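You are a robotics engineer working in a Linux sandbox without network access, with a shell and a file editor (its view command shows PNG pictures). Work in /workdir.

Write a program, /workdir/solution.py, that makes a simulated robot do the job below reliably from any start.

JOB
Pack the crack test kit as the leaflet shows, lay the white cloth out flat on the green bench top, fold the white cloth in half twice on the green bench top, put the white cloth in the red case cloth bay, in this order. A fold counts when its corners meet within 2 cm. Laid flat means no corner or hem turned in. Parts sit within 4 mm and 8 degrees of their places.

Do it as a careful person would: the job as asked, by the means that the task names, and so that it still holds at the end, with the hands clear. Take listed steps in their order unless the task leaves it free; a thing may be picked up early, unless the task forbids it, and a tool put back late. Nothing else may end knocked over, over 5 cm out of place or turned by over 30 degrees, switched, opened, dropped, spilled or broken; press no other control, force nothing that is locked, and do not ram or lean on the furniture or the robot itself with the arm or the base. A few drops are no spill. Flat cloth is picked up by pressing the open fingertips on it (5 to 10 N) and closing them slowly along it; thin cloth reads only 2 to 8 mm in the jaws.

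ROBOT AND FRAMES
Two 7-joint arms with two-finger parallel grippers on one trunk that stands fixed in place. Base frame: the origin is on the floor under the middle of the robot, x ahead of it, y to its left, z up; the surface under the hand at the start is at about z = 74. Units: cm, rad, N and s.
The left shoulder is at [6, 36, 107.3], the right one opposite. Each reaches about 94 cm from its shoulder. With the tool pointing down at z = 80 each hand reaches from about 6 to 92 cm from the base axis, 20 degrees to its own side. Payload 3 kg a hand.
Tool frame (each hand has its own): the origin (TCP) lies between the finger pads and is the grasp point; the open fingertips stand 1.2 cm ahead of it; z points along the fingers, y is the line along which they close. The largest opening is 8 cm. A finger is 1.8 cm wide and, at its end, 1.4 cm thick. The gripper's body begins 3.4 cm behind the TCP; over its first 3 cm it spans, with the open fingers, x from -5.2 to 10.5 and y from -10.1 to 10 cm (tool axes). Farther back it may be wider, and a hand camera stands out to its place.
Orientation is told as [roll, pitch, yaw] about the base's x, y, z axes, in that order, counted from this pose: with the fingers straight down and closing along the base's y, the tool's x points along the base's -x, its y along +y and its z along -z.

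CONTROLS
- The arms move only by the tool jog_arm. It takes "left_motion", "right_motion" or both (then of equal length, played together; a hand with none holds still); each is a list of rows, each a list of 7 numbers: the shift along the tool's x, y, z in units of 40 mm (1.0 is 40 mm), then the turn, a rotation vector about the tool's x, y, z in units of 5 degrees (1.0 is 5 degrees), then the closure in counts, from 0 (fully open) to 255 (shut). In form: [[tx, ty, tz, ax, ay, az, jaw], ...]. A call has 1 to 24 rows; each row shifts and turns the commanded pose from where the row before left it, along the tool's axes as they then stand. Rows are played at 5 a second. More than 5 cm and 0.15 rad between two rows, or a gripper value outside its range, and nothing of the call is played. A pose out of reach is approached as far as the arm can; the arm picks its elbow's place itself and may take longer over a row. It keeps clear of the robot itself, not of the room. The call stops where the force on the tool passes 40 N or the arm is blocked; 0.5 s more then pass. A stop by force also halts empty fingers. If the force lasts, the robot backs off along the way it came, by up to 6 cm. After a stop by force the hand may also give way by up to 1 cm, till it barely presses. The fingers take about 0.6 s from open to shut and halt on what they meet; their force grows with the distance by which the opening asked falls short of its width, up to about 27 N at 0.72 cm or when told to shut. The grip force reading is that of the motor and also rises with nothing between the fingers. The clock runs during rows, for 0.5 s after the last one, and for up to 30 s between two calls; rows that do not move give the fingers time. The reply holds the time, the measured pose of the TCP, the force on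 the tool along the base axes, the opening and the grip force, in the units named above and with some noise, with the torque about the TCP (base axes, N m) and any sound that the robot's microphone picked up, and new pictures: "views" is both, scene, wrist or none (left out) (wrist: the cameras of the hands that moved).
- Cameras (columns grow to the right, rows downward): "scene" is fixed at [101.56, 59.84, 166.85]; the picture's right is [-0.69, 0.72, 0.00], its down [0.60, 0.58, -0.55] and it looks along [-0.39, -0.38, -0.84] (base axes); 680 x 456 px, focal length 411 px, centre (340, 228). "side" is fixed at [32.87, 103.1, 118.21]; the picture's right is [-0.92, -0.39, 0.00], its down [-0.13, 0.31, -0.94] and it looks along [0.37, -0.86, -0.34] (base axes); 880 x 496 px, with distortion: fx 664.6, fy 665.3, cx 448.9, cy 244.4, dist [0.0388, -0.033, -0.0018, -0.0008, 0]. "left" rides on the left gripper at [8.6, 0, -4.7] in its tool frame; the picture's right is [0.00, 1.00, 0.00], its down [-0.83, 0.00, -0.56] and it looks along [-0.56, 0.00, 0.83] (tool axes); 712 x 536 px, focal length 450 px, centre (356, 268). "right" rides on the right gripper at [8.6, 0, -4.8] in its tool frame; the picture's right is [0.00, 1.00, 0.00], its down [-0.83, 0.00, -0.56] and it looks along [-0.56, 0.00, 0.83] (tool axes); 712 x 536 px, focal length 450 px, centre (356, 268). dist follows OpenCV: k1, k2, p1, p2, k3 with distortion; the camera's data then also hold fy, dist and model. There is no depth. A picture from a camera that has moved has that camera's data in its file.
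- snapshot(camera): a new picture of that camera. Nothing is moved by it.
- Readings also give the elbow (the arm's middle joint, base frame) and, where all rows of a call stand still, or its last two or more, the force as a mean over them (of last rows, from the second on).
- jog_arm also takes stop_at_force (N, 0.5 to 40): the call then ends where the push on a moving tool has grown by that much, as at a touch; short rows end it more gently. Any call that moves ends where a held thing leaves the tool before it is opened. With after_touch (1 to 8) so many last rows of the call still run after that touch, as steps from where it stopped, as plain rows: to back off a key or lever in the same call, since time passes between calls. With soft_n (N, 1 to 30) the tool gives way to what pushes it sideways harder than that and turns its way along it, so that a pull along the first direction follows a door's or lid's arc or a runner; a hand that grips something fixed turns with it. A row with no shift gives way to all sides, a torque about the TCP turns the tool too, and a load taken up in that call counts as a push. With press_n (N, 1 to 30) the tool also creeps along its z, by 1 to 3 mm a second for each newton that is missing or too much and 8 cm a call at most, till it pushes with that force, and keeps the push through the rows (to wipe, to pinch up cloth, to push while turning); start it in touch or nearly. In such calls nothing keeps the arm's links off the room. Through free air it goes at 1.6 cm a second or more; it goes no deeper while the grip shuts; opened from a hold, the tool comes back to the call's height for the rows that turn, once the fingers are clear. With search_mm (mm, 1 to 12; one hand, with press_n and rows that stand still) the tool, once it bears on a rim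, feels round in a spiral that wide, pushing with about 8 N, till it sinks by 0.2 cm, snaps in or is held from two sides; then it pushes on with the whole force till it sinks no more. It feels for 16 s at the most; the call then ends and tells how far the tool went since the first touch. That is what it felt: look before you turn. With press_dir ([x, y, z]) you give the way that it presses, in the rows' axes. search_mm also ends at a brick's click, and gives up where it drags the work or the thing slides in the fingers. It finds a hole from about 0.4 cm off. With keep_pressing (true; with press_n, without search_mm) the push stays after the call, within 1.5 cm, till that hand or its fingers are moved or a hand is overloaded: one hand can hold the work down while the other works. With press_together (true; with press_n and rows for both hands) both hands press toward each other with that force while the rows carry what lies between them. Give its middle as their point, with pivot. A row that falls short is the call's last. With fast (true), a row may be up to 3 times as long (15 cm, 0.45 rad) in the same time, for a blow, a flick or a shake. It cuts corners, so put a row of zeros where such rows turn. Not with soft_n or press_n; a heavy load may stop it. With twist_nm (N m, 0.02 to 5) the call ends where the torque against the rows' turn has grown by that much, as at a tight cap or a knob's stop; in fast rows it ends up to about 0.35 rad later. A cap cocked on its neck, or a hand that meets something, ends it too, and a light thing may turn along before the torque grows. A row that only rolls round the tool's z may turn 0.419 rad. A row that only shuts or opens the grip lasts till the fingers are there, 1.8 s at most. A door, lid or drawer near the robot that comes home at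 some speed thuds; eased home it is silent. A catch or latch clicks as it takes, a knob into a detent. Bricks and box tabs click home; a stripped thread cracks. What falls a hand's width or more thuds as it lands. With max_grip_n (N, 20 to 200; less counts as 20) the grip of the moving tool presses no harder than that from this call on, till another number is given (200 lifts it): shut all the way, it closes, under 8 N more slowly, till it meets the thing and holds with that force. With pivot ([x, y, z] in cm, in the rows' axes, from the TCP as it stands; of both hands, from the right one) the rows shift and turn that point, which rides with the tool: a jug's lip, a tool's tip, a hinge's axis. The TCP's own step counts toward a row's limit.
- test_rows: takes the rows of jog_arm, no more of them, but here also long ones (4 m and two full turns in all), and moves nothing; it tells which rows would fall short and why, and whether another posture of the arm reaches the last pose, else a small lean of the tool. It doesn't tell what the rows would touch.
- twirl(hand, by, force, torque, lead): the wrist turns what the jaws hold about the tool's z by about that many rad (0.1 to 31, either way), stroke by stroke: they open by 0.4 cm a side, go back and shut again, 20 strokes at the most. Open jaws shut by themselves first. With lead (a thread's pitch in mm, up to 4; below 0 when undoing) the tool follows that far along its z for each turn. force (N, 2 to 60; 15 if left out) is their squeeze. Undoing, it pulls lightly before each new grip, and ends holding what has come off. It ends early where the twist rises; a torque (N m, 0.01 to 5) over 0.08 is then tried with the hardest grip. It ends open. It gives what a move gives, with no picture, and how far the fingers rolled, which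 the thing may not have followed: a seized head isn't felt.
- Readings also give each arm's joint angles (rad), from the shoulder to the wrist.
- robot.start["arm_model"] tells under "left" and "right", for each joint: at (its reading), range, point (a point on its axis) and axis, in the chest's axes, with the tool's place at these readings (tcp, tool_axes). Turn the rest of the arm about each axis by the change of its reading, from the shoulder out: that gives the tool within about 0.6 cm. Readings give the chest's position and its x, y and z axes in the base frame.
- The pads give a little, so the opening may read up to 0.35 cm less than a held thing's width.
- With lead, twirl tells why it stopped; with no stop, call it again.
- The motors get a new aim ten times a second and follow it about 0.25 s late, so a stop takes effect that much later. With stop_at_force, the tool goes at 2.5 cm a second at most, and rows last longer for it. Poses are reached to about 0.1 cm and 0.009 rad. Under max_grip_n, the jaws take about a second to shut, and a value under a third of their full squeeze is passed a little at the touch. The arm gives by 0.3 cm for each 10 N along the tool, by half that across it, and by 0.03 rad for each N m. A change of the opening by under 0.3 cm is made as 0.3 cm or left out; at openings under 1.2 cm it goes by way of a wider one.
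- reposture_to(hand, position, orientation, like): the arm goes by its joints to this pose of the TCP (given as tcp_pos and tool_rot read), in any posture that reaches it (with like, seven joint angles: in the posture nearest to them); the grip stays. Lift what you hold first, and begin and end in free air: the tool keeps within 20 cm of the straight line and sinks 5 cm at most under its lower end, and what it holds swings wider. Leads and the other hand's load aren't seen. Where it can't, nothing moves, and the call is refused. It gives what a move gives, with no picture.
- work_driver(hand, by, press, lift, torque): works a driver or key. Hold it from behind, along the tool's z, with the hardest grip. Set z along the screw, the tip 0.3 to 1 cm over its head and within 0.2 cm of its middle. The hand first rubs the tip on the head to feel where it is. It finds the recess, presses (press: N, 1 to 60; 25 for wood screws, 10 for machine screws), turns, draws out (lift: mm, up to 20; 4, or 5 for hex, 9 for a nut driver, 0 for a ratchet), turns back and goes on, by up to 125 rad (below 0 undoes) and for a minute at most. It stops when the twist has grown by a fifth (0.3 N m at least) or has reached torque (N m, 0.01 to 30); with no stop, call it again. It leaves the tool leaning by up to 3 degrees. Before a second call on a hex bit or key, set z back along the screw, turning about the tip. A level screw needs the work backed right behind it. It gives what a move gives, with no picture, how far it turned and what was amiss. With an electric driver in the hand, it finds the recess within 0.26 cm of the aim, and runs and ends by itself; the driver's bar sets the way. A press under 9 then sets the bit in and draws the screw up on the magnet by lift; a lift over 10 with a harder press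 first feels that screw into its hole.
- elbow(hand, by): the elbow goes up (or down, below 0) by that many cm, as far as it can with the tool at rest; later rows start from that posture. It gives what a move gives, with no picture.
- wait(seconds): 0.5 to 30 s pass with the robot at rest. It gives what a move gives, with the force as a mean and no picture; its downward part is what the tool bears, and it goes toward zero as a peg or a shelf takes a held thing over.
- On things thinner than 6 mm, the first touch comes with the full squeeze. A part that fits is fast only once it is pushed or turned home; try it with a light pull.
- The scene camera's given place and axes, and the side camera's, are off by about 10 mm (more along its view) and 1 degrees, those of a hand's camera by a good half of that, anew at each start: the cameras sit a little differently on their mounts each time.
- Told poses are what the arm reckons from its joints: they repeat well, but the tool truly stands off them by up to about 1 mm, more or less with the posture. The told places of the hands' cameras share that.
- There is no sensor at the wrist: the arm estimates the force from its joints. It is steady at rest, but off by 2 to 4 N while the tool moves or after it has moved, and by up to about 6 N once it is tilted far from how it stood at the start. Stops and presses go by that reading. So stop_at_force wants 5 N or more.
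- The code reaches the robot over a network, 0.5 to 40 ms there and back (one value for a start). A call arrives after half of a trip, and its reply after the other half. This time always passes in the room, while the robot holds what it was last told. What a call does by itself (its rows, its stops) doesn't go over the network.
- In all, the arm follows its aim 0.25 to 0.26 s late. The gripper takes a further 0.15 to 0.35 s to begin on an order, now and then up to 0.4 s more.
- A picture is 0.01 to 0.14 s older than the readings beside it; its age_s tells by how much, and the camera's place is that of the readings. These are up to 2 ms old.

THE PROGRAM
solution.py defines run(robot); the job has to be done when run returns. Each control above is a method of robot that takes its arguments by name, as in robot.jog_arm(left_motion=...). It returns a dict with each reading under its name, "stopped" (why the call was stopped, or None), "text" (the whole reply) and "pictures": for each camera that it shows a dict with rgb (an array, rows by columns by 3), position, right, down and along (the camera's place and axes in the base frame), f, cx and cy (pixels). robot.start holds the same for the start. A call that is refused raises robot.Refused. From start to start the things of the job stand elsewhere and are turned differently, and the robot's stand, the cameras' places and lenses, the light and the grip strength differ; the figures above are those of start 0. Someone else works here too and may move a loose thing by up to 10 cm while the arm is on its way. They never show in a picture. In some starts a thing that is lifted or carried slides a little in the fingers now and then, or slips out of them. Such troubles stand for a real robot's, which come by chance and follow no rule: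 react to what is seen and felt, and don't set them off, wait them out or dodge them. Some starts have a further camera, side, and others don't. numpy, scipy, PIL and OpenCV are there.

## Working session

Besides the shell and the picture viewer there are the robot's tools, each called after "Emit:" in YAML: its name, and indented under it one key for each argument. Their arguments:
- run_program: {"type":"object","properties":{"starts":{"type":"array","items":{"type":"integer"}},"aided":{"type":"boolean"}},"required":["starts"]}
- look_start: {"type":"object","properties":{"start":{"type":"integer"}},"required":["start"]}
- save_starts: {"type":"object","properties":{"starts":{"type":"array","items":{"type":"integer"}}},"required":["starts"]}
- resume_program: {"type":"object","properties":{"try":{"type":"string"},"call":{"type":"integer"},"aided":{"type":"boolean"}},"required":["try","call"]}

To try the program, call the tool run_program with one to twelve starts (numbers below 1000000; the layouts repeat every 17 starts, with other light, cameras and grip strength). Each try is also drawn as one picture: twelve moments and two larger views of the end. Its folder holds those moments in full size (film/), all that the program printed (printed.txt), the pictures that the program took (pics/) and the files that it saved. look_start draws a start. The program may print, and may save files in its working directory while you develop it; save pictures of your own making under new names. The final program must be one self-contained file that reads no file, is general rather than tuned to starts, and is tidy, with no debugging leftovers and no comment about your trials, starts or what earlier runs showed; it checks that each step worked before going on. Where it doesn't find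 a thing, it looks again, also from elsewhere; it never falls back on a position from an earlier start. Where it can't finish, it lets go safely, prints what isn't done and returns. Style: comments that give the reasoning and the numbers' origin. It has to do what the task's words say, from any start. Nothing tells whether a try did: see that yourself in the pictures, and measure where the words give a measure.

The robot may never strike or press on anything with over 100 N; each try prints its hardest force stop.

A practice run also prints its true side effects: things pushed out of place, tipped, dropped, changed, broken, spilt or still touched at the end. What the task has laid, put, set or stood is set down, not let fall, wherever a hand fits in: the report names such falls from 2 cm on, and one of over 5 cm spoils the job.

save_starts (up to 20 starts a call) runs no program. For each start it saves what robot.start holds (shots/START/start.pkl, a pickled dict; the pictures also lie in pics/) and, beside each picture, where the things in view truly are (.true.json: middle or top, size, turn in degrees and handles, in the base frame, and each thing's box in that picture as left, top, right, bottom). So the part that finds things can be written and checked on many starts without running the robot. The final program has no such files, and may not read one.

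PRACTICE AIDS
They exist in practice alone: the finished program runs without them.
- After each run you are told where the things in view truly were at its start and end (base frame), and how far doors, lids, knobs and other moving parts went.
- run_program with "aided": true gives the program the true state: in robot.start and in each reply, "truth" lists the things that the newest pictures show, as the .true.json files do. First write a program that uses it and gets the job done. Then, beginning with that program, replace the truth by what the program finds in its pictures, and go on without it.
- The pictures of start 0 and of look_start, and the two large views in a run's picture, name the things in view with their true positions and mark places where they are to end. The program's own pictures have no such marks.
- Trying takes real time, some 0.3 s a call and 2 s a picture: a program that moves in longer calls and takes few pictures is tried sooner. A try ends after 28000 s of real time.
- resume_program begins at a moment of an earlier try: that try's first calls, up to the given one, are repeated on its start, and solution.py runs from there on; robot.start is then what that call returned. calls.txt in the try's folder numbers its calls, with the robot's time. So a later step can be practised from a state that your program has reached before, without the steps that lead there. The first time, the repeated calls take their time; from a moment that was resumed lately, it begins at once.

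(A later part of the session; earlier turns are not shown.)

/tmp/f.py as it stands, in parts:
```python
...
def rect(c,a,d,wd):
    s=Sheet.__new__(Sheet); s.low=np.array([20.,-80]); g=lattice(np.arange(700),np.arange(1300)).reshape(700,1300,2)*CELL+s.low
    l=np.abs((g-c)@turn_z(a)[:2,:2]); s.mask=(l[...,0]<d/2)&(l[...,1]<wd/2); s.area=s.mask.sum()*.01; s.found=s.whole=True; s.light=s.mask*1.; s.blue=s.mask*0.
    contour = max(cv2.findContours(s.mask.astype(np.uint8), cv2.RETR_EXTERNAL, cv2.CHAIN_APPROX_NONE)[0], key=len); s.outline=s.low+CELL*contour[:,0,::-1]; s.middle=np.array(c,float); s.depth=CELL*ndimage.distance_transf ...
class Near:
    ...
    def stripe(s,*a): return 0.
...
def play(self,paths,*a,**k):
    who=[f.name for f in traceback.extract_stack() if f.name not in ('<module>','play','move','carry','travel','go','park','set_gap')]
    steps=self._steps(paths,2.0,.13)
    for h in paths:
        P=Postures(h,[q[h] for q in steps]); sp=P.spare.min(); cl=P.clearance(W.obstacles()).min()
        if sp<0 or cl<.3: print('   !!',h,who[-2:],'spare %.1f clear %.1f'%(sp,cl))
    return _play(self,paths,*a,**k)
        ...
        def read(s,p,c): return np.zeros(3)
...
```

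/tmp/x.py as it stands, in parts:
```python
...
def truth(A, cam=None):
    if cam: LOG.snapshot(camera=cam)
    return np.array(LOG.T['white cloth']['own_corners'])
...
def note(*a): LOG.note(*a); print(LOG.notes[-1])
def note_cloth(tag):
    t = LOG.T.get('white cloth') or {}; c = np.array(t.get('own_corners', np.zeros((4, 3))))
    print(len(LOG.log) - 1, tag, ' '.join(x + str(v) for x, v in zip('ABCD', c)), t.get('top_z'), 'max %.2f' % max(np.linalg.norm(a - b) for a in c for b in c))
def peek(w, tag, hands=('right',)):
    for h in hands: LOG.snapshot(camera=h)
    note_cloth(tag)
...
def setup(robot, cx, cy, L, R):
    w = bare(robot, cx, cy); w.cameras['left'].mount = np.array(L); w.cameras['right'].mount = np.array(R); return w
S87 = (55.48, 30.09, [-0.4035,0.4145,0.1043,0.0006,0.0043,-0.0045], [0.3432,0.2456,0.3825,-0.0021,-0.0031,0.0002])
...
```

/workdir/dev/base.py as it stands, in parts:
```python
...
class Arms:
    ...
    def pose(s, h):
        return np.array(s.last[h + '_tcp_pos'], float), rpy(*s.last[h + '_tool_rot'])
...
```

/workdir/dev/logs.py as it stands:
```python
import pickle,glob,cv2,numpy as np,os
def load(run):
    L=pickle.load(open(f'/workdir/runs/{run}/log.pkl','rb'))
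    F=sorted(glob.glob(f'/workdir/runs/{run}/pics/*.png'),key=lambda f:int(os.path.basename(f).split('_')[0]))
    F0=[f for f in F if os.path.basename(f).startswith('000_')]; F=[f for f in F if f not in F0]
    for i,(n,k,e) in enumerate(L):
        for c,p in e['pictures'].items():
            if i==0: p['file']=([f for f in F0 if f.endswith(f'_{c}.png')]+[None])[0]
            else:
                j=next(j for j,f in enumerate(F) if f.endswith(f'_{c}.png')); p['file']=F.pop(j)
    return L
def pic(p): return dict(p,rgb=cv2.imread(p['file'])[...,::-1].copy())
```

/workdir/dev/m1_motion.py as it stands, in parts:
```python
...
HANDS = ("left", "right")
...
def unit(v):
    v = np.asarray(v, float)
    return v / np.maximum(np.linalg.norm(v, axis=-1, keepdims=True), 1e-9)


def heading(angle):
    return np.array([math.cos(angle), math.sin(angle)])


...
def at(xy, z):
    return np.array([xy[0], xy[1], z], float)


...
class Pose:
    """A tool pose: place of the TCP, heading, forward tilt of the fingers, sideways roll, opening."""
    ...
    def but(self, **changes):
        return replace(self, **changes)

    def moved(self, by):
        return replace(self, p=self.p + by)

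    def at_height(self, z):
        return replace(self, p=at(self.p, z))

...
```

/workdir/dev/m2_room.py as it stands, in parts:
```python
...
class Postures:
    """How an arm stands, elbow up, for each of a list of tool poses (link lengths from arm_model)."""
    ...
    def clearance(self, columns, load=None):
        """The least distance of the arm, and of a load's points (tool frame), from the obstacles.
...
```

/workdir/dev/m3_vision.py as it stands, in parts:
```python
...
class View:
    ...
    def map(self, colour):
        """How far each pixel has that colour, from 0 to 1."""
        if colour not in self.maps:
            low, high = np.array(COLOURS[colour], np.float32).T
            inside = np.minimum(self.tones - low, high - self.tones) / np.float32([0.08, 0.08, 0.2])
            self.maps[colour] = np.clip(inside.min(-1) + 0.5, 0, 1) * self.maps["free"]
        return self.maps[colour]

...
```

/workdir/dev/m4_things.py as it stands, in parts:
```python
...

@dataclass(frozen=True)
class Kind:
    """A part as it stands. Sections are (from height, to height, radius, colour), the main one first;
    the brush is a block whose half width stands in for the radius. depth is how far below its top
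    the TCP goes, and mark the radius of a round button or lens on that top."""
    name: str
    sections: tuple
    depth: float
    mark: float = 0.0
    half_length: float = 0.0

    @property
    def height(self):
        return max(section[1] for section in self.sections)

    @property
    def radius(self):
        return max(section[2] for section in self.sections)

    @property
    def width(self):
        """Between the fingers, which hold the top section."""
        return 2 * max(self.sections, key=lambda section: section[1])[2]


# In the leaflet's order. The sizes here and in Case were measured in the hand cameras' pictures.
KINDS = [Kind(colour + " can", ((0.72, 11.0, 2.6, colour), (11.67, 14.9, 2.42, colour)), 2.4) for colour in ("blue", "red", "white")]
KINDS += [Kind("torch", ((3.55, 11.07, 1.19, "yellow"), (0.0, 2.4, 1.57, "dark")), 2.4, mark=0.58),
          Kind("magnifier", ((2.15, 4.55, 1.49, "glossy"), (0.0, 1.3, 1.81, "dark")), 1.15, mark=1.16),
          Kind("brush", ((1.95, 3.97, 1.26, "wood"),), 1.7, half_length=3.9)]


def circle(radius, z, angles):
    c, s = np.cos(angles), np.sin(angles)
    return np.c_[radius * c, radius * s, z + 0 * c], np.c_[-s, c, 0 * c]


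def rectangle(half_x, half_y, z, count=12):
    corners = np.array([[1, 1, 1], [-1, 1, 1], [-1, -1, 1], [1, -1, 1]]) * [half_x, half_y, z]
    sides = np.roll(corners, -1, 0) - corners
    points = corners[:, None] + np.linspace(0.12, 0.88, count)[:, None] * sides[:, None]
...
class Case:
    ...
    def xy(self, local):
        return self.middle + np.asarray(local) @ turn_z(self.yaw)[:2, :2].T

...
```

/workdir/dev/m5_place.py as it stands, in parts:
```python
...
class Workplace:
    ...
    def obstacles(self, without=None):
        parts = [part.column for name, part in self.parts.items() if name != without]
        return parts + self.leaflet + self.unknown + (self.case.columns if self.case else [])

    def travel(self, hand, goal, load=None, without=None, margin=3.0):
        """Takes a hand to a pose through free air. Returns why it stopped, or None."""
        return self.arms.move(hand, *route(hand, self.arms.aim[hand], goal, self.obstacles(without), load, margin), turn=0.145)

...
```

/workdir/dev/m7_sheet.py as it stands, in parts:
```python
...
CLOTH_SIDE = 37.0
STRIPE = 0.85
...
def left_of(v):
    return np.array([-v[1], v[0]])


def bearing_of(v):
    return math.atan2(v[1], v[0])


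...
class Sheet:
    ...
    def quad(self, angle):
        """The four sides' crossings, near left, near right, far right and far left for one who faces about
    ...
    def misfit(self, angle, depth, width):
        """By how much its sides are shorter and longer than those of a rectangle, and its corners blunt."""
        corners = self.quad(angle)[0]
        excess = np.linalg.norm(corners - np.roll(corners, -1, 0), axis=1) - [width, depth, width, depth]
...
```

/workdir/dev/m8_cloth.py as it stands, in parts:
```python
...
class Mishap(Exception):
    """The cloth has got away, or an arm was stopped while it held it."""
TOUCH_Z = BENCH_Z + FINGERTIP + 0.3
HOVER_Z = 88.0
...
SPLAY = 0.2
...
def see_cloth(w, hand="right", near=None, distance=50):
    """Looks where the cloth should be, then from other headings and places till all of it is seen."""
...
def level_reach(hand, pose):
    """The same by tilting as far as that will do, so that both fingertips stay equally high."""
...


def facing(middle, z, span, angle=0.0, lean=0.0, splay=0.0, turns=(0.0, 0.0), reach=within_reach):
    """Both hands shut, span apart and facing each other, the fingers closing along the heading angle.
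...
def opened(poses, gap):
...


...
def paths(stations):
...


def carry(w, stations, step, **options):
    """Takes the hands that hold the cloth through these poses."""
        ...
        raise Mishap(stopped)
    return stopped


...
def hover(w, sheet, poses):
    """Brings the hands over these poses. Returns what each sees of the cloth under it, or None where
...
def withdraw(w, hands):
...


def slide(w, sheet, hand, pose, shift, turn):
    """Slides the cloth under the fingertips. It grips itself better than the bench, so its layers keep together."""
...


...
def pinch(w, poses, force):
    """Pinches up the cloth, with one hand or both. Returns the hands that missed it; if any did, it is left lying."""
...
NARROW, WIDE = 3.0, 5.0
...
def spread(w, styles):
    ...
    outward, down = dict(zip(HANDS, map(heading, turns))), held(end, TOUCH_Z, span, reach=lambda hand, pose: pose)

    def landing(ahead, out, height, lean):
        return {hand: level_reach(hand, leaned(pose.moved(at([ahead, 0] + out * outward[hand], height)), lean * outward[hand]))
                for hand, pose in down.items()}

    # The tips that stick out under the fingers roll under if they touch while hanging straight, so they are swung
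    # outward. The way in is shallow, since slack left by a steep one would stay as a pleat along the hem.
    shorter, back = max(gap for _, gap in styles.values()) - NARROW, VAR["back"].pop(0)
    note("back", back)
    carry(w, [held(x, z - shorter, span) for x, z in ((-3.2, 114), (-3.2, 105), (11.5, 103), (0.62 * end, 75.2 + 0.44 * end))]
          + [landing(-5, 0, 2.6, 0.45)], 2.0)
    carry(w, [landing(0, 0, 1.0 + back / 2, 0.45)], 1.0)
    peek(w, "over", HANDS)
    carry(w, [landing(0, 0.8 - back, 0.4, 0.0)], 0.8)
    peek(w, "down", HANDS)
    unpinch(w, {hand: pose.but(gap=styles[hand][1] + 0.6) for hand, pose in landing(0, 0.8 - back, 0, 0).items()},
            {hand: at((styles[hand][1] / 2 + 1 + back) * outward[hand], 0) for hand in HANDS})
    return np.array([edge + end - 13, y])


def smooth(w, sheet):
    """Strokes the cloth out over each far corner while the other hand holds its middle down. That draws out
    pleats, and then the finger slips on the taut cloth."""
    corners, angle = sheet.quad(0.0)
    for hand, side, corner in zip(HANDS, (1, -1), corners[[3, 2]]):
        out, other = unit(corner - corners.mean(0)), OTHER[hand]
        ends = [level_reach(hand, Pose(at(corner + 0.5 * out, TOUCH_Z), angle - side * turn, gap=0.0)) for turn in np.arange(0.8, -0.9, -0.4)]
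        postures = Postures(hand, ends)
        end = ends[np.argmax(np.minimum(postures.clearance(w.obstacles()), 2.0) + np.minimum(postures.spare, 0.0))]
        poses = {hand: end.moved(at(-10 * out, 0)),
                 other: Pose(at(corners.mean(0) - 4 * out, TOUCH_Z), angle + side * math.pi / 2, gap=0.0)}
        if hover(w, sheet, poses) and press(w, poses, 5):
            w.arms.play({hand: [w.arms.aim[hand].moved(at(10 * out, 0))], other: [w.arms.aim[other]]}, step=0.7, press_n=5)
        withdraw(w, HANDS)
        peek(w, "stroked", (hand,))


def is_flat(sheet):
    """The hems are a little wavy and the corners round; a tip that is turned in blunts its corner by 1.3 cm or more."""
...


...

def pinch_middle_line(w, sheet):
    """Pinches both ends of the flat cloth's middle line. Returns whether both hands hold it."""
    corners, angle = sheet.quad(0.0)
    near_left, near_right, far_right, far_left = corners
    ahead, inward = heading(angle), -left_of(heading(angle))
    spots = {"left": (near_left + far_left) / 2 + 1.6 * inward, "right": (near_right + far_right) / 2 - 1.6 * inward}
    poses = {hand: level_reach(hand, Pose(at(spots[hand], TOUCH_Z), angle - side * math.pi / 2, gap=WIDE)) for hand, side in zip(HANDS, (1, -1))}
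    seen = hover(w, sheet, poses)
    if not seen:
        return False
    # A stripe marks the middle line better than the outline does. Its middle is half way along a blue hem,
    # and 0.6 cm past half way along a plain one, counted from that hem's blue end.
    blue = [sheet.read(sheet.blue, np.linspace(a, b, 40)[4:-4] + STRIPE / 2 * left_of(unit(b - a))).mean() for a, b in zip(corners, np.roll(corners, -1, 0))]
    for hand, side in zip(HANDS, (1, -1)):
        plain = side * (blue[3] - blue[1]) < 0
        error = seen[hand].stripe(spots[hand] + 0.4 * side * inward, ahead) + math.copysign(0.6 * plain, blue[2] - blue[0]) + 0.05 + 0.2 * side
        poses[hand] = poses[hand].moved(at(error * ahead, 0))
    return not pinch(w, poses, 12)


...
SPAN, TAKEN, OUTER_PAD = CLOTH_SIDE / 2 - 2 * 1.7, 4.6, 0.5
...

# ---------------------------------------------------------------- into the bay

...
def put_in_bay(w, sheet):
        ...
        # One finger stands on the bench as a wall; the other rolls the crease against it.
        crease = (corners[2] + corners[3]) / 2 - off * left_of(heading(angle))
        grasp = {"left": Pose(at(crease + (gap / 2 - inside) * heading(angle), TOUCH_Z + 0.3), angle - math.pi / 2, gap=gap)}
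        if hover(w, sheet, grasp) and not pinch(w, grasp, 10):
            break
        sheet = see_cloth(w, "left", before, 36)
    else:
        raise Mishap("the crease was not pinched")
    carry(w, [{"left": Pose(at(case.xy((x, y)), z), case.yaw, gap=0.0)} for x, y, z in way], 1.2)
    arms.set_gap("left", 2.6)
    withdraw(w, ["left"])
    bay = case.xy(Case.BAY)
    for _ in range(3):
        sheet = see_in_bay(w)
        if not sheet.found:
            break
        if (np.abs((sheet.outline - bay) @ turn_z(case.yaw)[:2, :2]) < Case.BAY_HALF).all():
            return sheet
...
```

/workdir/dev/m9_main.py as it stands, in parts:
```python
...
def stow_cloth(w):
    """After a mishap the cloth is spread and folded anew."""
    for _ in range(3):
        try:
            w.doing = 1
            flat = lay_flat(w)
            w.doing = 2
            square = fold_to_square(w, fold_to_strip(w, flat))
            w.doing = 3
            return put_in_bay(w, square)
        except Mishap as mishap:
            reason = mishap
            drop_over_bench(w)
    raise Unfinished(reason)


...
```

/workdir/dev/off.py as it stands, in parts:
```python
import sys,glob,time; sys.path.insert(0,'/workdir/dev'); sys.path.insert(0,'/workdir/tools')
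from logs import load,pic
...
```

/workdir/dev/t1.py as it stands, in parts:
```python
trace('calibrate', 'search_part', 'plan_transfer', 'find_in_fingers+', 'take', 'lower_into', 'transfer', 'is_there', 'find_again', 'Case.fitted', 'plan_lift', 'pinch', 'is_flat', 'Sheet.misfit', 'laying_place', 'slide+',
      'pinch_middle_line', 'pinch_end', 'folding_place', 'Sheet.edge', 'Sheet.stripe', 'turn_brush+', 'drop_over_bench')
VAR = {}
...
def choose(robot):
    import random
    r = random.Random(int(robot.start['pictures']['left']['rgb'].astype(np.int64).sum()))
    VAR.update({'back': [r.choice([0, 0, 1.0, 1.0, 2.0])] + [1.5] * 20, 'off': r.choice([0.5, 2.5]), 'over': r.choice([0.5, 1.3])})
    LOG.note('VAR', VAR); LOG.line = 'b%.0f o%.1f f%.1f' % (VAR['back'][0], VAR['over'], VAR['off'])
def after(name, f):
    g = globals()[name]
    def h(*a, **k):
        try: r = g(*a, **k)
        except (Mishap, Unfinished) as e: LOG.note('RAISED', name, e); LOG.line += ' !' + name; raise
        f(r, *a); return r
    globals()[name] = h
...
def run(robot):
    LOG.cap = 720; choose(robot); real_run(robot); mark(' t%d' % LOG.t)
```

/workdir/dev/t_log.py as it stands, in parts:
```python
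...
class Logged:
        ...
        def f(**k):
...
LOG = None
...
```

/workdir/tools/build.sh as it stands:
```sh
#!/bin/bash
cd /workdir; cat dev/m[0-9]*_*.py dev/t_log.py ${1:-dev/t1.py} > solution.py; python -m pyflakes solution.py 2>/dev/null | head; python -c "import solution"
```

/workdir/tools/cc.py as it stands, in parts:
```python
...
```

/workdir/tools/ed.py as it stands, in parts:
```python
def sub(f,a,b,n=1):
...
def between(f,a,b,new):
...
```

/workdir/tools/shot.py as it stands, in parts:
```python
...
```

View /workdir/view/a.png

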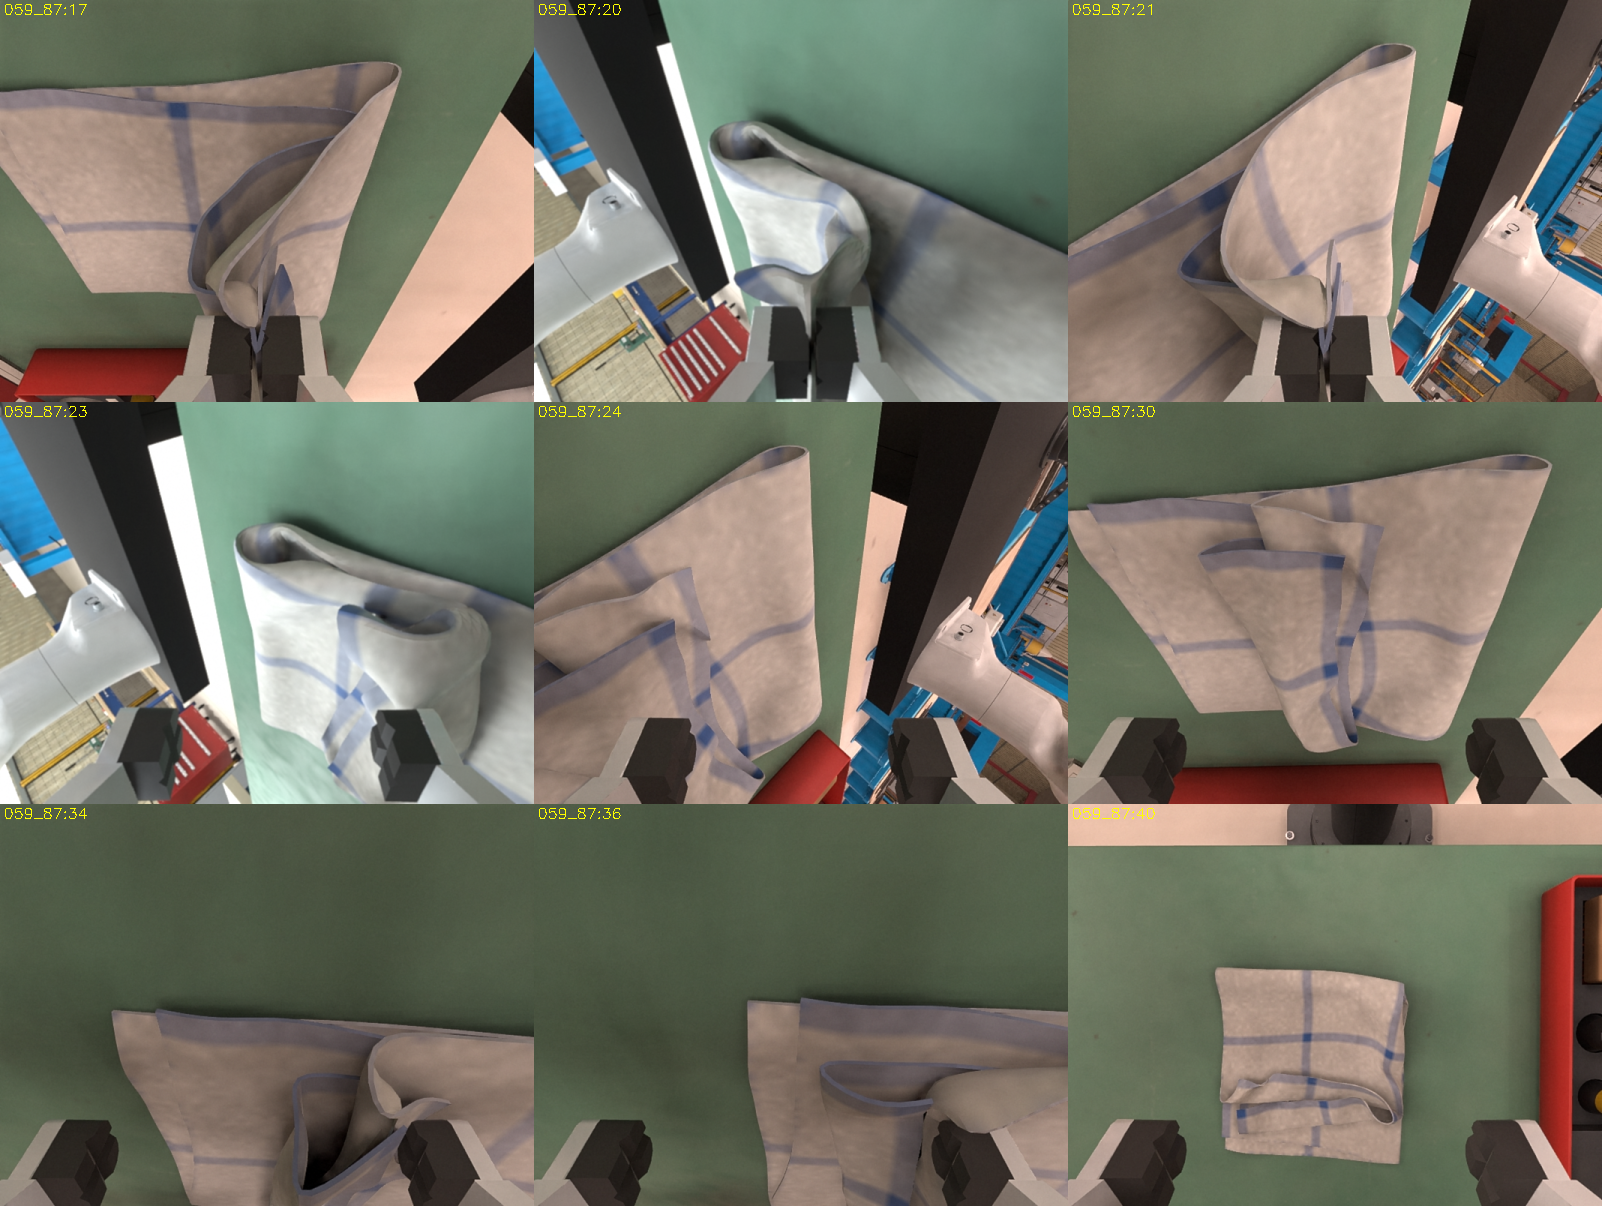

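```bash
cd /workdir && cat > dev/x1.py <<'E'
@logged
def run(robot):
    w = setup(robot, *S87); A = w.arms; GAP, F = 7.85, 20
    c = truth(A, 'right')[:, :2]; u = unit(c[1] + c[2] - c[0] - c[3]); a = bearing_of(u); v = left_of(u)
    mid = c.mean(0) + 9.25 * v
    poses = opened(facing(mid, TOUCH_Z, SPAN, a, 0.0, SPLAY, reach=level_reach), GAP)
    for h in reversed(HANDS): w.travel(h, poses[h].at_height(HOVER_Z))
    peek(w, 'hover', HANDS)
    print(pinch(w, poses, F)); peek(w, 'pinched', HANDS); note('widths', *map(A.width, HANDS))
    edge, y = w.near_edge, mid[1]
    carry(w, [facing(mid, 96, SPAN, a, 0, SPLAY)], 2.0); peek(w, 'hanging', HANDS)
    way = [facing(np.array([edge + x, y]), z, SPAN, 0, lean, SPLAY) for x, z, lean in ((-1.7, 96, -0.4), (-1.7, 83, -0.4), (3.8, 77.7, -0.4), (14, 77.3, -0.4), (24, 77.3, -0.4), (27, 77.6, -0.4), (29, 79.6, -0.4))]
    carry(w, way[:1], 2.0); carry(w, way[1:2], 1.5); note_cloth('low')
    carry(w, way[2:5], 1.5); peek(w, 'laid', HANDS)
    A.play(paths([opened(p, 2.6) for p in (way[4], way[4], way[5], way[6])]), step=0.8); peek(w, 'released')
    withdraw(w, HANDS)
    s = see_cloth(w, near=np.array([edge + 18, y]), distance=36); note_cloth('end'); print(s.misfit(0, 18.5, 18.5))
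E
cat dev/x_util.py dev/x1.py > /tmp/x.py; bash tools/build.sh /tmp/x.py
```

```text
(no output)
```

Emit:
resume_program:
  try: "056_start87"
  call: 199
  aided: true

```text
start 87: the program ran to its end; ended at 426 s after 26 calls; force stops 0; side effects: none; picture: runs/060_start87/film.png
truly, at the start (base frame, cm): blue cleaner can middle [62.7, -0.9, 81.5], turned 39.0 degrees; red dye can middle [53.6, 5.8, 81.5], turned -50.0 degrees; white developer can middle [44.2, 0.7, 81.5], turned -156.0 degrees; inspection torch middle [71.4, 9.2, 79.6], turned 99.0 degrees; stand magnifier middle [55.2, -7.4, 76.3], turned -77.0 degrees; brass block brush middle [42.8, -10.8, 76.0], turned -20.0 degrees; white cloth middle [60.1, -25.0, 74.6], its own corners [[48.9, -22.8, 74.2], [40.4, -38.3, 74.1], [73.2, -30.1, 74.1], [80.2, -10.2, 74.1]], 54% lying open; green bench top top [65.5, 0.0, 74.0], turned -90.0 degrees; red case cloth bay top [50.9, 33.8, 74.4], turned -90.0 degrees; red case middle [55.5, 30.0, 76.4], turned -90.0 degrees; test kit leaflet middle [86.1, 32.7, 87.3], turned -89.0 degrees
truly, at the end (base frame, cm): blue cleaner can middle [67.5, 40.4, 81.9], turned 40.0 degrees; red dye can middle [67.5, 31.0, 81.9], turned -62.0 degrees; white developer can middle [67.6, 21.5, 81.9], turned -158.0 degrees; inspection torch middle [59.7, 18.6, 80.0], turned 110.0 degrees; stand magnifier middle [53.6, 18.7, 76.7], turned -77.0 degrees; brass block brush middle [44.6, 18.7, 76.4], turned 90.0 degrees; white cloth middle [51.8, -8.5, 74.4], its own corners [[43.3, -17.9, 74.2], [43.5, -16.9, 74.1], [42.1, -16.0, 74.4], [42.8, -17.7, 74.1]], 27% lying open; green bench top top [65.5, 0.0, 74.0], turned -90.0 degrees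; red case cloth bay top [50.9, 33.8, 74.4], turned -90.0 degrees; red case middle [55.5, 30.0, 76.4], turned -90.0 degrees
5 hover A[ 47.9 -15.7  74.1] B[ 85.  -18.5  74.4] C[ 85.9 -18.2  74.1] D[ 48.4 -16.8  74.1] 75.6 max 38.08
[]
12 pinched A[ 51.5 -16.4  74.1] B[ 82.1 -17.8  74.2] C[ 83.3 -17.4  74.1] D[ 51.8 -17.1  74.1] 78.2 max 31.82
[12 398s] widths 0.50 0.36
15 hanging A[ 66.7 -17.1  79.5] B[ 67.8 -16.3  79.1] C[ 67.6 -15.3  77.6] D[ 67.  -17.2  78.8] 97.7 max 2.77
17 low A[ 30.6 -17.8  67.1] B[ 32.2 -16.9  66.2] C[ 31.9 -15.7  64.7] D[ 31.1 -17.4  66.1] 84.7 max 3.44
20 laid A[ 43.2 -17.9  74.2] B[ 43.4 -16.9  74.1] C[ 42.  -16.   74.4] D[ 42.7 -17.7  74.1] 79.0 max 2.26
22 released A[ 43.3 -17.9  74.2] B[ 43.5 -16.9  74.1] C[ 42.1 -16.   74.4] D[ 42.8 -17.7  74.1] 77.1 max 2.26
26 end A[ 43.3 -17.9  74.2] B[ 43.5 -16.9  74.1] C[ 42.1 -16.   74.4] D[ 42.8 -17.7  74.1] 77.1 max 2.26
(np.float64(0.17033856196938402), np.float64(1.6380174303934716), np.float64(1.2305814094364795))
```

```bash
cd /workdir; python3 tools/shot.py view/a.png 3 0.75 060_87:5,11,12,14,15,19,20,22,26; python3 tools/cc.py 060_87 6 21
```

```text
6 3 t383 L(67.8 -0.5 77.9) r0.00 w8.00 F-1 R(66.9 -15.8 77.9) r0.00 w8.00 F1 A(47.9 -15.7 74.1)B(85.0 -18.5 74.4)C(85.9 -18.2 74.1)D(48.4 -16.8 74.1)
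7 3 t385 L(67.8 -0.4 76.0) r0.00 w7.80 F1 R(66.8 -15.8 76.1) r0.00 w8.00 F1 A(47.9 -15.7 74.1)B(85.0 -18.5 74.3)C(85.9 -18.2 74.1)D(48.5 -16.8 74.1)
8 13p t388 L(68.0 -0.8 75.5) r0.00 w7.80 F19 R(67.1 -15.5 75.6) r-0.00 w7.80 F19 A(48.1 -15.8 74.1)B(85.1 -18.5 74.3)C(86.0 -18.2 74.1)D(48.7 -16.8 74.1)
9 8p t396 L(68.0 -1.0 75.5) r0.01 w0.66 F19 R(67.1 -15.3 75.6) r-0.01 w0.36 F21 A(51.8 -16.2 74.1)B(82.0 -18.1 74.2)C(83.2 -17.7 74.1)D(52.1 -16.9 74.1)
10 3 t398 L(67.8 -0.9 76.5) r0.00 w0.50 F-0 R(66.8 -15.3 76.5) r0.00 w0.36 F-1 A(51.5 -16.4 74.1)B(82.1 -17.8 74.2)C(83.3 -17.4 74.1)D(51.8 -17.1 74.1)
11 snap left
12 snap right
13 10 t400 L(67.6 -0.6 96.0) r0.00 w0.50 F0 R(66.9 -15.4 96.0) r0.00 w0.36 F-1 A(66.4 -17.3 79.4)B(67.9 -16.5 79.1)C(67.7 -15.4 77.5)D(67.1 -17.3 78.8)
14 snap left
15 snap right
16 18 t405 L(32.4 -0.7 96.0) r-0.40 w0.50 F-1 R(32.5 -15.5 96.1) r0.40 w0.36 F2 A(29.7 -17.7 80.1)B(31.2 -16.7 79.2)C(30.8 -15.7 77.7)D(30.2 -17.4 79.1)
17 9 t407 L(32.4 -0.7 83.0) r-0.41 w0.50 F1 R(32.5 -15.6 83.2) r0.40 w0.36 F1 A(30.6 -17.8 67.1)B(32.2 -16.9 66.2)C(31.9 -15.7 64.7)D(31.1 -17.4 66.1)
18 20 t412 L(58.1 -0.6 77.5) r-0.41 w0.50 F-1 R(58.2 -15.5 77.5) r0.40 w0.36 F0 A(43.2 -17.9 74.2)B(43.4 -16.9 74.1)C(42.0 -16.0 74.4)D(42.7 -17.7 74.1)
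19 snap left
20 snap right
21 10 t416 L(63.1 -0.5 79.6) r-0.40 w2.60 F-1 R(63.3 -15.7 79.7) r0.41 w2.64 F0 A(43.3 -17.9 74.2)B(43.5 -16.9 74.1)C(42.1 -16.0 74.4)D(42.8 -17.7 74.1)
```

View /workdir/view/a.png

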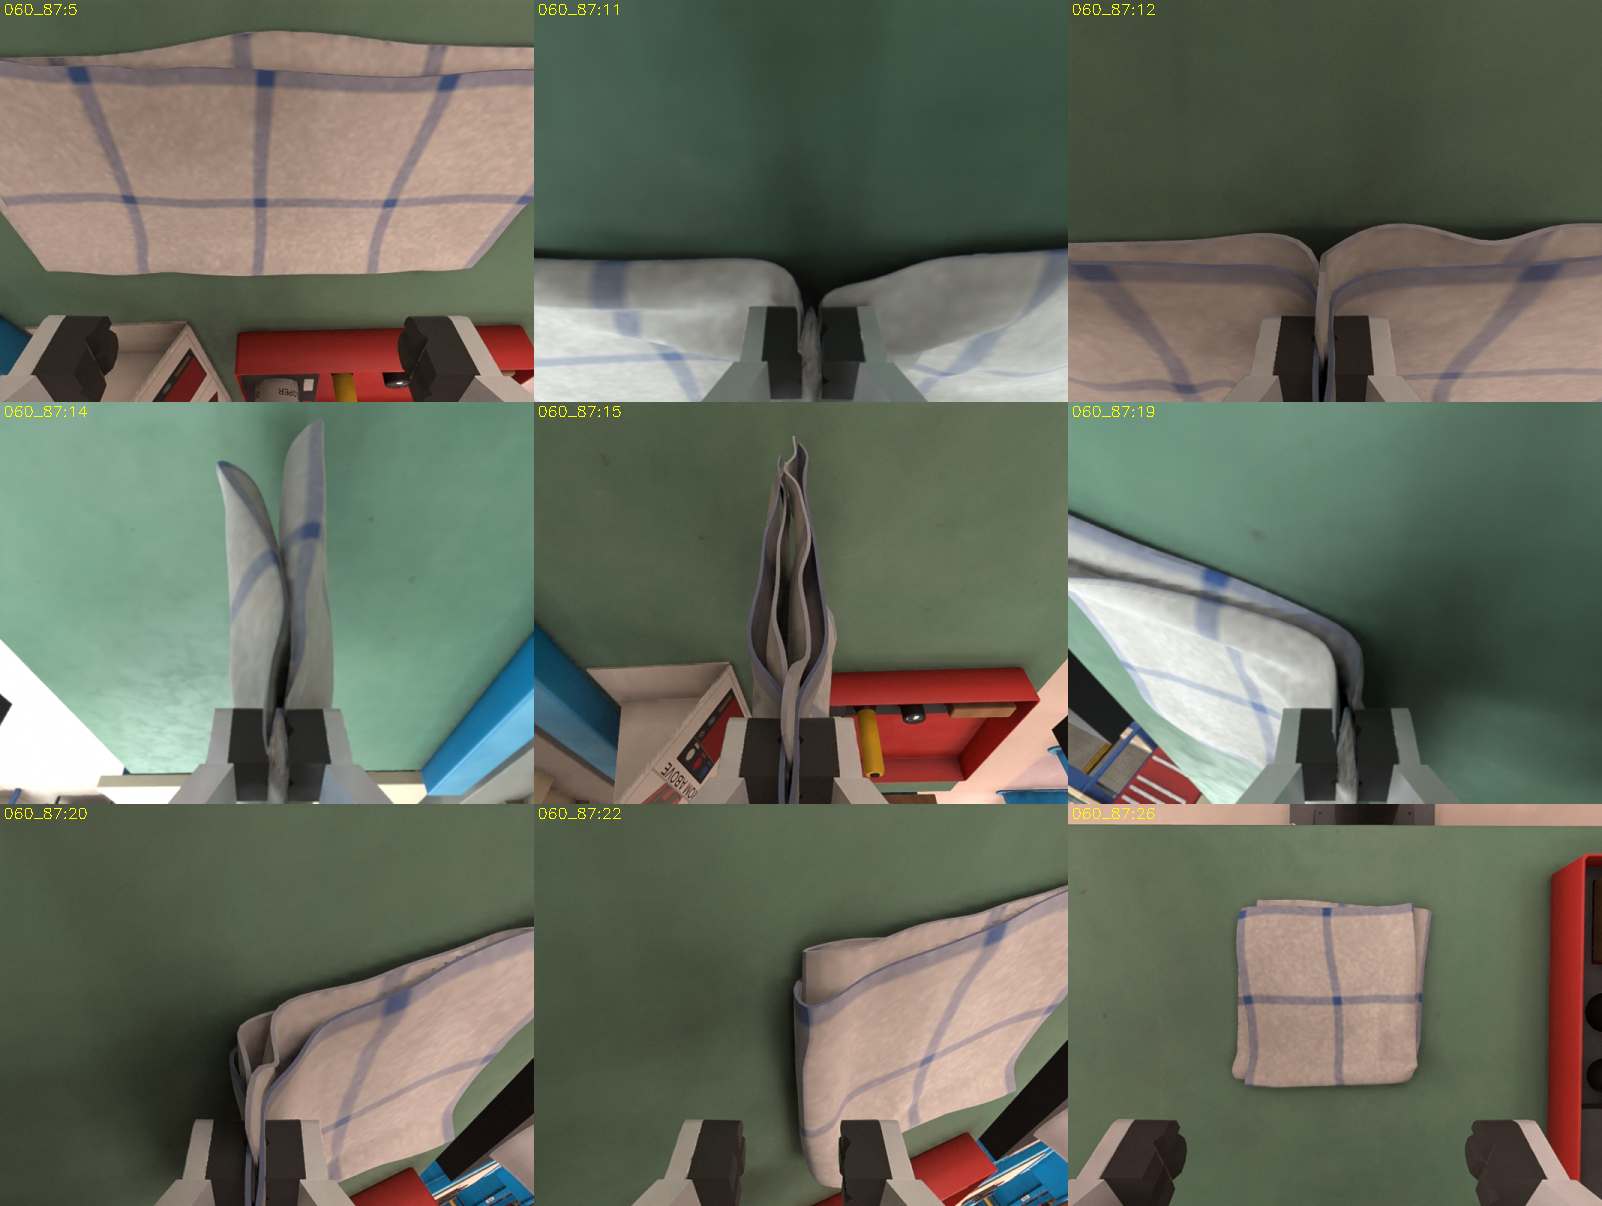

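```bash
cd /workdir && cp dev/m8_cloth.py /tmp/m8_059.py && python3 - <<'E'
import sys; sys.path.insert(0,'/workdir/tools')
from ed import *
between('m8','def pinch_middle_line(w, sheet):','# ---------------------------------------------------------------- into the bay','''@dataclass(frozen=True)
class Fold:
    """How a middle line is pinched: how far inside its ends, the opening, the push, and the hands' splay."""
    inside: tuple
    gap: float
    force: float
    splay: float


FIRST_FOLD = Fold((1.6, 1.6), WIDE, 12, 0.0)
# The lower of two layers buckles along only in a wide pinch that is pressed hard, and the widest one nests them best.
SECOND_FOLD = Fold((1.7, 1.9), 7.85, 20, SPLAY)


def stripe_errors(flat):
    """A stripe marks a middle line better than the outline does, but it runs a little askew: it is half way along
    a blue hem, and 0.6 cm past half way along a plain one, counted from that hem's blue end.
    Returns for either fold how far ahead of the stripe the middle line lies, on the left and on the right."""
    corners = flat.quad(0.0)[0]
    near, right, far, left = (flat.read(flat.blue, np.linspace(a, b, 40)[4:-4] + STRIPE / 2 * left_of(unit(b - a))).mean()
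                              for a, b in zip(corners, np.roll(corners, -1, 0)))
    return (math.copysign(0.6, far - near) * np.array([left < right, left > right]) + (0.25, -0.15),
            math.copysign(0.6, right - left) * np.array([0.5, far > near]) + VAR["bias"])


def pinch_middle_line(w, sheet, angle, fold, errors):
    """Pinches both ends of the cloth's middle line. Returns whether both hands hold it."""
    (near_left, near_right, far_right, far_left), angle = sheet.quad(angle)
    ahead, left = heading(angle), left_of(heading(angle))
    spots = {"left": (near_left + far_left) / 2 - fold.inside[0] * left, "right": (near_right + far_right) / 2 + fold.inside[1] * left}
    poses = {hand: level_reach(hand, Pose(at(spots[hand], TOUCH_Z), angle - side * math.pi / 2, fold.splay, gap=fold.gap))
             for hand, side in zip(HANDS, (1, -1))}
    seen = hover(w, sheet, poses)
    if not seen:
        return False
    for hand, side, error in zip(HANDS, (1, -1), errors):
        poses[hand] = poses[hand].moved(at((seen[hand].stripe(spots[hand] - 0.4 * side * left, ahead) + error) * ahead, 0))
    note_cloth("before"); note("aims", *(pose.p for pose in poses.values()))
    missed = pinch(w, poses, fold.force)
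    peek(w, "pinched", HANDS); note("widths", *map(w.arms.width, HANDS))
    return not missed


def lay_doubled(w, fold, y):
    """The cloth is lifted by its middle line, so that the halves hang with their corners together, and wiped
    over the bench's edge. Returns it as seen then, with the new crease on the far side."""
    arms, edge = w.arms, w.near_edge
    left, right = (arms.aim[hand].p[:2] for hand in HANDS)
    span, end, depth = np.linalg.norm(left - right), min(28.0, 70.0 - edge), (fold.gap - WIDE) / 7
    # Fingers that point back let the cloth trail without a kink, and keep the wrists off the shoulders.
    way = [facing(np.array([edge + x, y]), z + depth, span, 0.0, -0.4, fold.splay)
           for x, z in ((-1.7, 95), (-1.7, 83), (3.8, 77.5), (18, 76.9), (end, 76.9), (end + 3, 77.2), (end + 5, 79.4))]
    carry(w, [facing((left + right) / 2, 95, span, bearing_of(left - right) - math.pi / 2, 0.0, fold.splay), way[0]], 2.0)
    peek(w, "hanging")
    carry(w, way[1:5], 1.5)
    # The pinched ridge is let go and pushed over by the rear fingers.
    arms.play(paths([opened(poses, 2.6) for poses in (way[4], way[4], way[5], way[6])]), step=0.8)
    withdraw(w, HANDS)
    return see_cloth(w, near=np.array([edge + end - 7, y]), distance=34 + span / 4)


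def fold_to_strip(w, sheet, errors):
    for _ in range(4):
        if pinch_middle_line(w, sheet, 0.0, FIRST_FOLD, errors):
            return lay_doubled(w, FIRST_FOLD, w.case.middle[1] - 45)
        sheet = see_cloth(w, near=sheet.middle)
        if not is_flat(sheet):
            raise Mishap("the cloth no longer lies flat")
    raise Mishap("the first fold was not pinched")


def folding_place(w):
    """Where the strip's middle is to lie: well out from the shoulders, as an arm cannot gauge its push
    closer in than 43 cm, and as far left as case and leaflet leave room for the left arm."""
    def room(middle):
        poses = [facing(np.array([x, middle[1]]), TOUCH_Z, CLOTH_SIDE / 2 - 3, 0.0, lean, SPLAY)["left"].but(gap=8.0)
                 for x, lean in ((middle[0], 0.0), (w.near_edge + 15, -0.4), (min(w.near_edge + 33, 75), -0.4))]
        return min(Postures("left", poses).clearance(w.obstacles()).min(), 2.5)

    return max((np.array([max(w.near_edge + 22.5, 56.0), w.case.middle[1] - y]) for y in range(38, 50)), key=room)


def fold_to_square(w, sheet, errors):
    """The strip is turned to point away from the robot, with its crease on the left, and folded as before."""
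    place, angle = folding_place(w), -math.pi / 2
    for _ in range(7):
        corners, angle = sheet.quad(angle)
        middle = corners.mean(0)
        if abs(angle) > 0.2 or np.linalg.norm(middle - place) > 3:
            slide(w, sheet, "right", Pose(at(middle, TOUCH_Z), angle + math.pi / 2), place - middle, -angle)
            middle, angle = place, 0.0
        elif pinch_middle_line(w, sheet, angle, SECOND_FOLD, errors):
            return lay_doubled(w, SECOND_FOLD, place[1])
        sheet = see_cloth(w, near=middle, distance=44)
    raise Mishap("the second fold was not pinched")


''')
sub('m8','''    shorter, back = max(gap for _, gap in styles.values()) - NARROW, VAR["back"].pop(0)
    note("back", back)
''','''    shorter, back = max(gap for _, gap in styles.values()) - NARROW, 1.0
''')
sub('m8','''    peek(w, "over", HANDS)
''','')
sub('m8','''    peek(w, "down", HANDS)
''','')
sub('m8','''        peek(w, "stroked", (hand,))
''','')
sub('m8','''    carry(w, [{"left": Pose(at(case.xy((x, y)), z), case.yaw, gap=0.0)} for x, y, z in way], 1.2)
''','''    peek(w, "bay pinch", ["left"]); note("width", arms.width("left"))
    carry(w, [{"left": Pose(at(case.xy((x, y)), z), case.yaw, gap=0.0)} for x, y, z in way], 1.2)
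    peek(w, "bay landed", ["left"])
''')
sub('m9','''            square = fold_to_square(w, fold_to_strip(w, flat))''','''            first, second = stripe_errors(flat)
            square = fold_to_square(w, fold_to_strip(w, flat, first), second)''')
s=open('dev/t1.py').read()
s=s.replace("'pinch_end', ","'stripe_errors', ")
a=s.index("    VAR.update(");b=s.index("def after")
s=s[:a]+"""    VAR.update({'off': r.choice([0.5, 2.5]), 'bias': np.array([0.0, r.choice([0.0, 0.35])])})
    LOG.note('VAR', VAR); LOG.line = 'b%.1f f%.1f' % (VAR['bias'][1], VAR['off'])
"""+s[b:]
s=s.replace("LOG.cap = 720","LOG.cap = 600")
open('dev/t1.py','w').write(s)
E
bash tools/build.sh; cat /tmp/f.py | head -50; cat tools/ed.py
```

```text
# dry run of the cloth steps with a fake robot that only integrates rows
__name__='x'
exec(open('/workdir/dev/o5.py').read())
import pickle
VAR={'back':[1.0]*999,'off':2.5,'over':1.0}
def peek(*a): pass
def both_layers(*a): return True
def note(*a): pass
def note_cloth(t): pass
class Fake:
    def __init__(s):
        s.P={'left':(np.array([36.,52,110]),TOOL_DOWN.copy(),8.),'right':(np.array([36.,-52,110]),TOOL_DOWN.copy(),8.)}; s.n=0; s.start=s.rep(); s.worst=[]
    def rep(s):
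        r={'stopped':None,'text':''}
        for h,(p,R,g) in s.P.items():
            r.update({h+'_tcp_pos':p,h+'_tool_rot':Rotation.from_matrix(R@TOOL_DOWN).as_euler('xyz'),h+'_width':max(g,.4),h+'_grip_force':20 if g<.1 else 0,h+'_wrist_force':[0,0,0],h+'_joint angles':[0]*7})
        return r
    def test_rows(s,**k): return {'text':''}
    def jog_arm(s,**k):
        for h in HANDS:
            rows=k.get(h+'_motion',[]); assert len(rows)<=24
            for r in rows:
                p,R,g=s.P[h]; assert np.linalg.norm(r[:3])*4<=5 and np.linalg.norm(r[3:6])*5/57.3<=.15,r
                s.P[h]=(p+R@np.array(r[:3])*4,R@Rotation.from_rotvec(np.array(r[3:6])*5,degrees=True).as_matrix(),8-r[6]*8/255)
            s.n+=len(rows)/ (2 if len([x for x in k if 'motion' in x])==2 else 1)
        return s.rep()
def rect(c,a,d,wd):
    s=Sheet.__new__(Sheet); s.low=np.array([20.,-80]); g=lattice(np.arange(700),np.arange(1300)).reshape(700,1300,2)*CELL+s.low
    l=np.abs((g-c)@turn_z(a)[:2,:2]); s.mask=(l[...,0]<d/2)&(l[...,1]<wd/2); s.area=s.mask.sum()*.01; s.found=s.whole=True; s.light=s.mask*1.; s.blue=s.mask*0.
    contour = max(cv2.findContours(s.mask.astype(np.uint8), cv2.RETR_EXTERNAL, cv2.CHAIN_APPROX_NONE)[0], key=len); s.outline=s.low+CELL*contour[:,0,::-1]; s.middle=np.array(c,float); s.depth=CELL*ndimage.distance_transform_edt(s.mask); return s
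class Near:
    def edge(s,*a): return 0.
    def stripe(s,*a): return 0.
close_up=lambda *a:Near()
_play=Arms.play
import traceback
def play(self,paths,*a,**k):
    who=[f.name for f in traceback.extract_stack() if f.name not in ('<module>','play','move','carry','travel','go','park','set_gap')]
    steps=self._steps(paths,2.0,.13)
    for h in paths:
        P=Postures(h,[q[h] for q in steps]); sp=P.spare.min(); cl=P.clearance(W.obstacles()).min()
        if sp<0 or cl<.3: print('   !!',h,who[-2:],'spare %.1f clear %.1f'%(sp,cl))
    return _play(self,paths,*a,**k)
Arms.play=play
for n in eval(sys.argv[1]):
    w,T=fake(n); W=w; w.robot=Fake(); w.arms=Arms(w.robot); e,cy=w.near_edge,w.case.middle[1]
    for k in KINDS: w.parts[k.name]=w.home(k)
    class V:
        def project(s,p): return p
        def read(s,p,c): return np.zeros(3)
def sub(f,a,b,n=1):
    f=f if '/' in f else __import__('glob').glob('/workdir/dev/%s*.py'%f)[0]
    s=open(f).read(); assert s.count(a)>=1,(f,a); open(f,'w').write(s.replace(a,b) if n==0 else s.replace(a,b,n))
def between(f,a,b,new):
    f=f if '/' in f else __import__('glob').glob('/workdir/dev/%s*.py'%f)[0]
    s=open(f).read(); i=s.index(a); j=s.index(b,i) if b else len(s); open(f,'w').write(s[:i]+new+s[j:])
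```

```bash
cd /workdir && sed -n 50,80p /tmp/f.py; head -20 dev/o5.py
```

```text
        def read(s,p,c): return np.zeros(3)
    w.look=lambda h:V()
    lx,y=laying_place(w,(math.pi/4,0)); fp,fa=folding_place(w),0.; R=turn_z(fa)[:2,:2]
    print(n,'case',w.case.middle,'line',lx,y-cy,'place',fp-(e,cy))
    Q=[rect((e+22,y),.1,33,37),rect((e+22,y),.1,34,37),rect((e+22,y),0,37,37),rect((e+20,cy-45),0,18.5,37),rect(fp+R@(18.5,9.25),fa,37,18.5),rect(fp+R@(11,9.25),fa,18.5,18.5),rect(w.case.xy((-8.5,-38)),1.55,18.5,18.5)]
    def see_cloth(w,hand='right',near=None,distance=50):
        w.look_at(hand,Q[0].middle,distance,0.); return Q.pop(0) if len(Q)>1 else Q[0]
    def see_in_bay(w): return rect(w.case.xy(Case.BAY),1.55,18.5,18.5)
    def slide_whole(*a): print('slide',a[2:]); Q.insert(0,rect(a[1].middle+a[2],.1+a[3],33,37))
    s=lay_flat(w); s=fold_to_strip(w,s); s=fold_to_square(w,s); put_in_bay(w,s); print('  rows',w.robot.n); drop_over_bench(w)
exec(open('/workdir/dev/off.py').read())
import json
def fake(s):
    T={}
    for c in ('scene','left','right'):
        j=json.load(open(f'/workdir/shots/{s}/pics/000_{c}.true.json'))
        for t in (j if isinstance(j,list) else j.get('things',j)): T[t['name']]=t
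    w=Workplace.__new__(Workplace); c=np.array(T['red case']['centre'][:2]); w.case=Case(c,0.); w.unknown=[]; w.near_edge=c[0]-21.3
    w.pockets=dict(zip(('white can','red can','blue can'),Case.CAN_POCKETS),**Case.SMALL_POCKETS)
    m=np.array(T['test kit leaflet']['centre'][:2]) if 'test kit leaflet' in T else c+[30,-3]
    w.leaflet=[Column(m+[k*1.35,0],74+(k+1)*5.3,(9.65-k*1.35,21)) for k in range(5)]
    w.parts={k.name:Part(k,at(T[NAMES[k.name]]['centre'],74),turn_z(wrap(math.radians(T[NAMES[k.name]]['yaw']+90),math.pi))) for k in KINDS}
    return w,T
if __name__=='__main__':
  for s in range(17):
    w,T=fake(s); txt=''
    for k in KINDS:
        p=plan_transfer(w,'left',w.parts[k.name],w.home(k)); txt+=' | %.1f t%.2f d%.1f'%(p[0],p[1].tilt,74+k.height-p[1].p[2]) if p else ' | NONE'
        if not p or p[0]>5:
            spot=Part(k,at(w.case.xy((-2,-30)),74),np.eye(3)); txt+=str([(lambda q:q and round(q[0],1))(plan_transfer(w,h,w.parts[k.name],spot)) for h in HANDS])
```

```bash
cd /workdir && python3 - <<'E'
s=open('/tmp/f.py').read()
s=s.replace("VAR={'back':[1.0]*999,'off':2.5,'over':1.0}","VAR={'off':2.5,'bias':np.zeros(2)}")
s=s.replace("rect(fp+R@(18.5,9.25),fa,37,18.5),rect(fp+R@(11,9.25),fa,18.5,18.5)","rect(fp,fa,37,18.5),rect((e+20,fp[1]),fa,18.5,18.5)")
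s=s.replace("s=fold_to_strip(w,s); s=fold_to_square(w,s)","a,b=stripe_errors(s); s=fold_to_strip(w,s,a); s=fold_to_square(w,s,b)")
open('/tmp/f.py','w').write(s)
E
cp /tmp/f.py dev/dry.py; python3 /tmp/f.py "(0,1,2,3,8,10,11,14,15)" 2>&1 | cut -c1-150
```

```text
0 case [60.5 35. ] line 34.0 -54.0 place [ 22.5 -38. ]
  rows 901.0
1 case [55.5 25. ] line 34.0 -43.0 place [ 22.5 -38. ]
  rows 900.0
2 case [55.5 30. ] line 34.0 -48.0 place [ 22.5 -38. ]
  rows 905.0
3 case [50.5 20. ] line 34.8 -43.0 place [ 26.8 -38. ]
   !! right ['lay_flat', 'spread'] spare -0.3 clear 2.7
   !! right ['see_cloth', 'look_at'] spare -1.6 clear 17.4
  rows 905.0
8 case [65.5 35. ] line 31.0 -53.0 place [ 22.5 -38. ]
slide (array([-4.,  2.]), 0.0)
   !! left ['spread', 'unpinch'] spare -0.0 clear 2.4
  rows 903.0
10 case [50.5 25. ] line 34.8 -43.0 place [ 26.8 -38. ]
   !! right ['lay_flat', 'spread'] spare -0.3 clear 2.7
   !! right ['lay_flat', 'spread'] spare -0.1 clear 1.6
   !! right ['see_cloth', 'look_at'] spare -1.1 clear 17.4
  rows 896.0
11 case [60.5 20. ] line 34.0 -43.0 place [ 22.5 -43. ]
slide (array([-4., -2.]), 0.0)
   !! left ['spread', 'unpinch'] spare 0.3 clear -0.1
   !! left ['fold_to_square', 'lay_doubled'] spare -0.5 clear 2.2
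   !! left ['lay_doubled', 'withdraw'] spare -0.3 clear 3.9
  rows 924.0
14 case [45.5 35. ] line 39.8 -43.0 place [ 31.8 -38. ]
   !! right ['see_cloth', 'look_at'] spare -2.2 clear 17.4
   !! left ['put_in_bay'] spare -1.1 clear 1.6
  rows 883.0
15 case [55.5 40. ] line 34.0 -54.0 place [ 22.5 -38. ]
  rows 891.0
```

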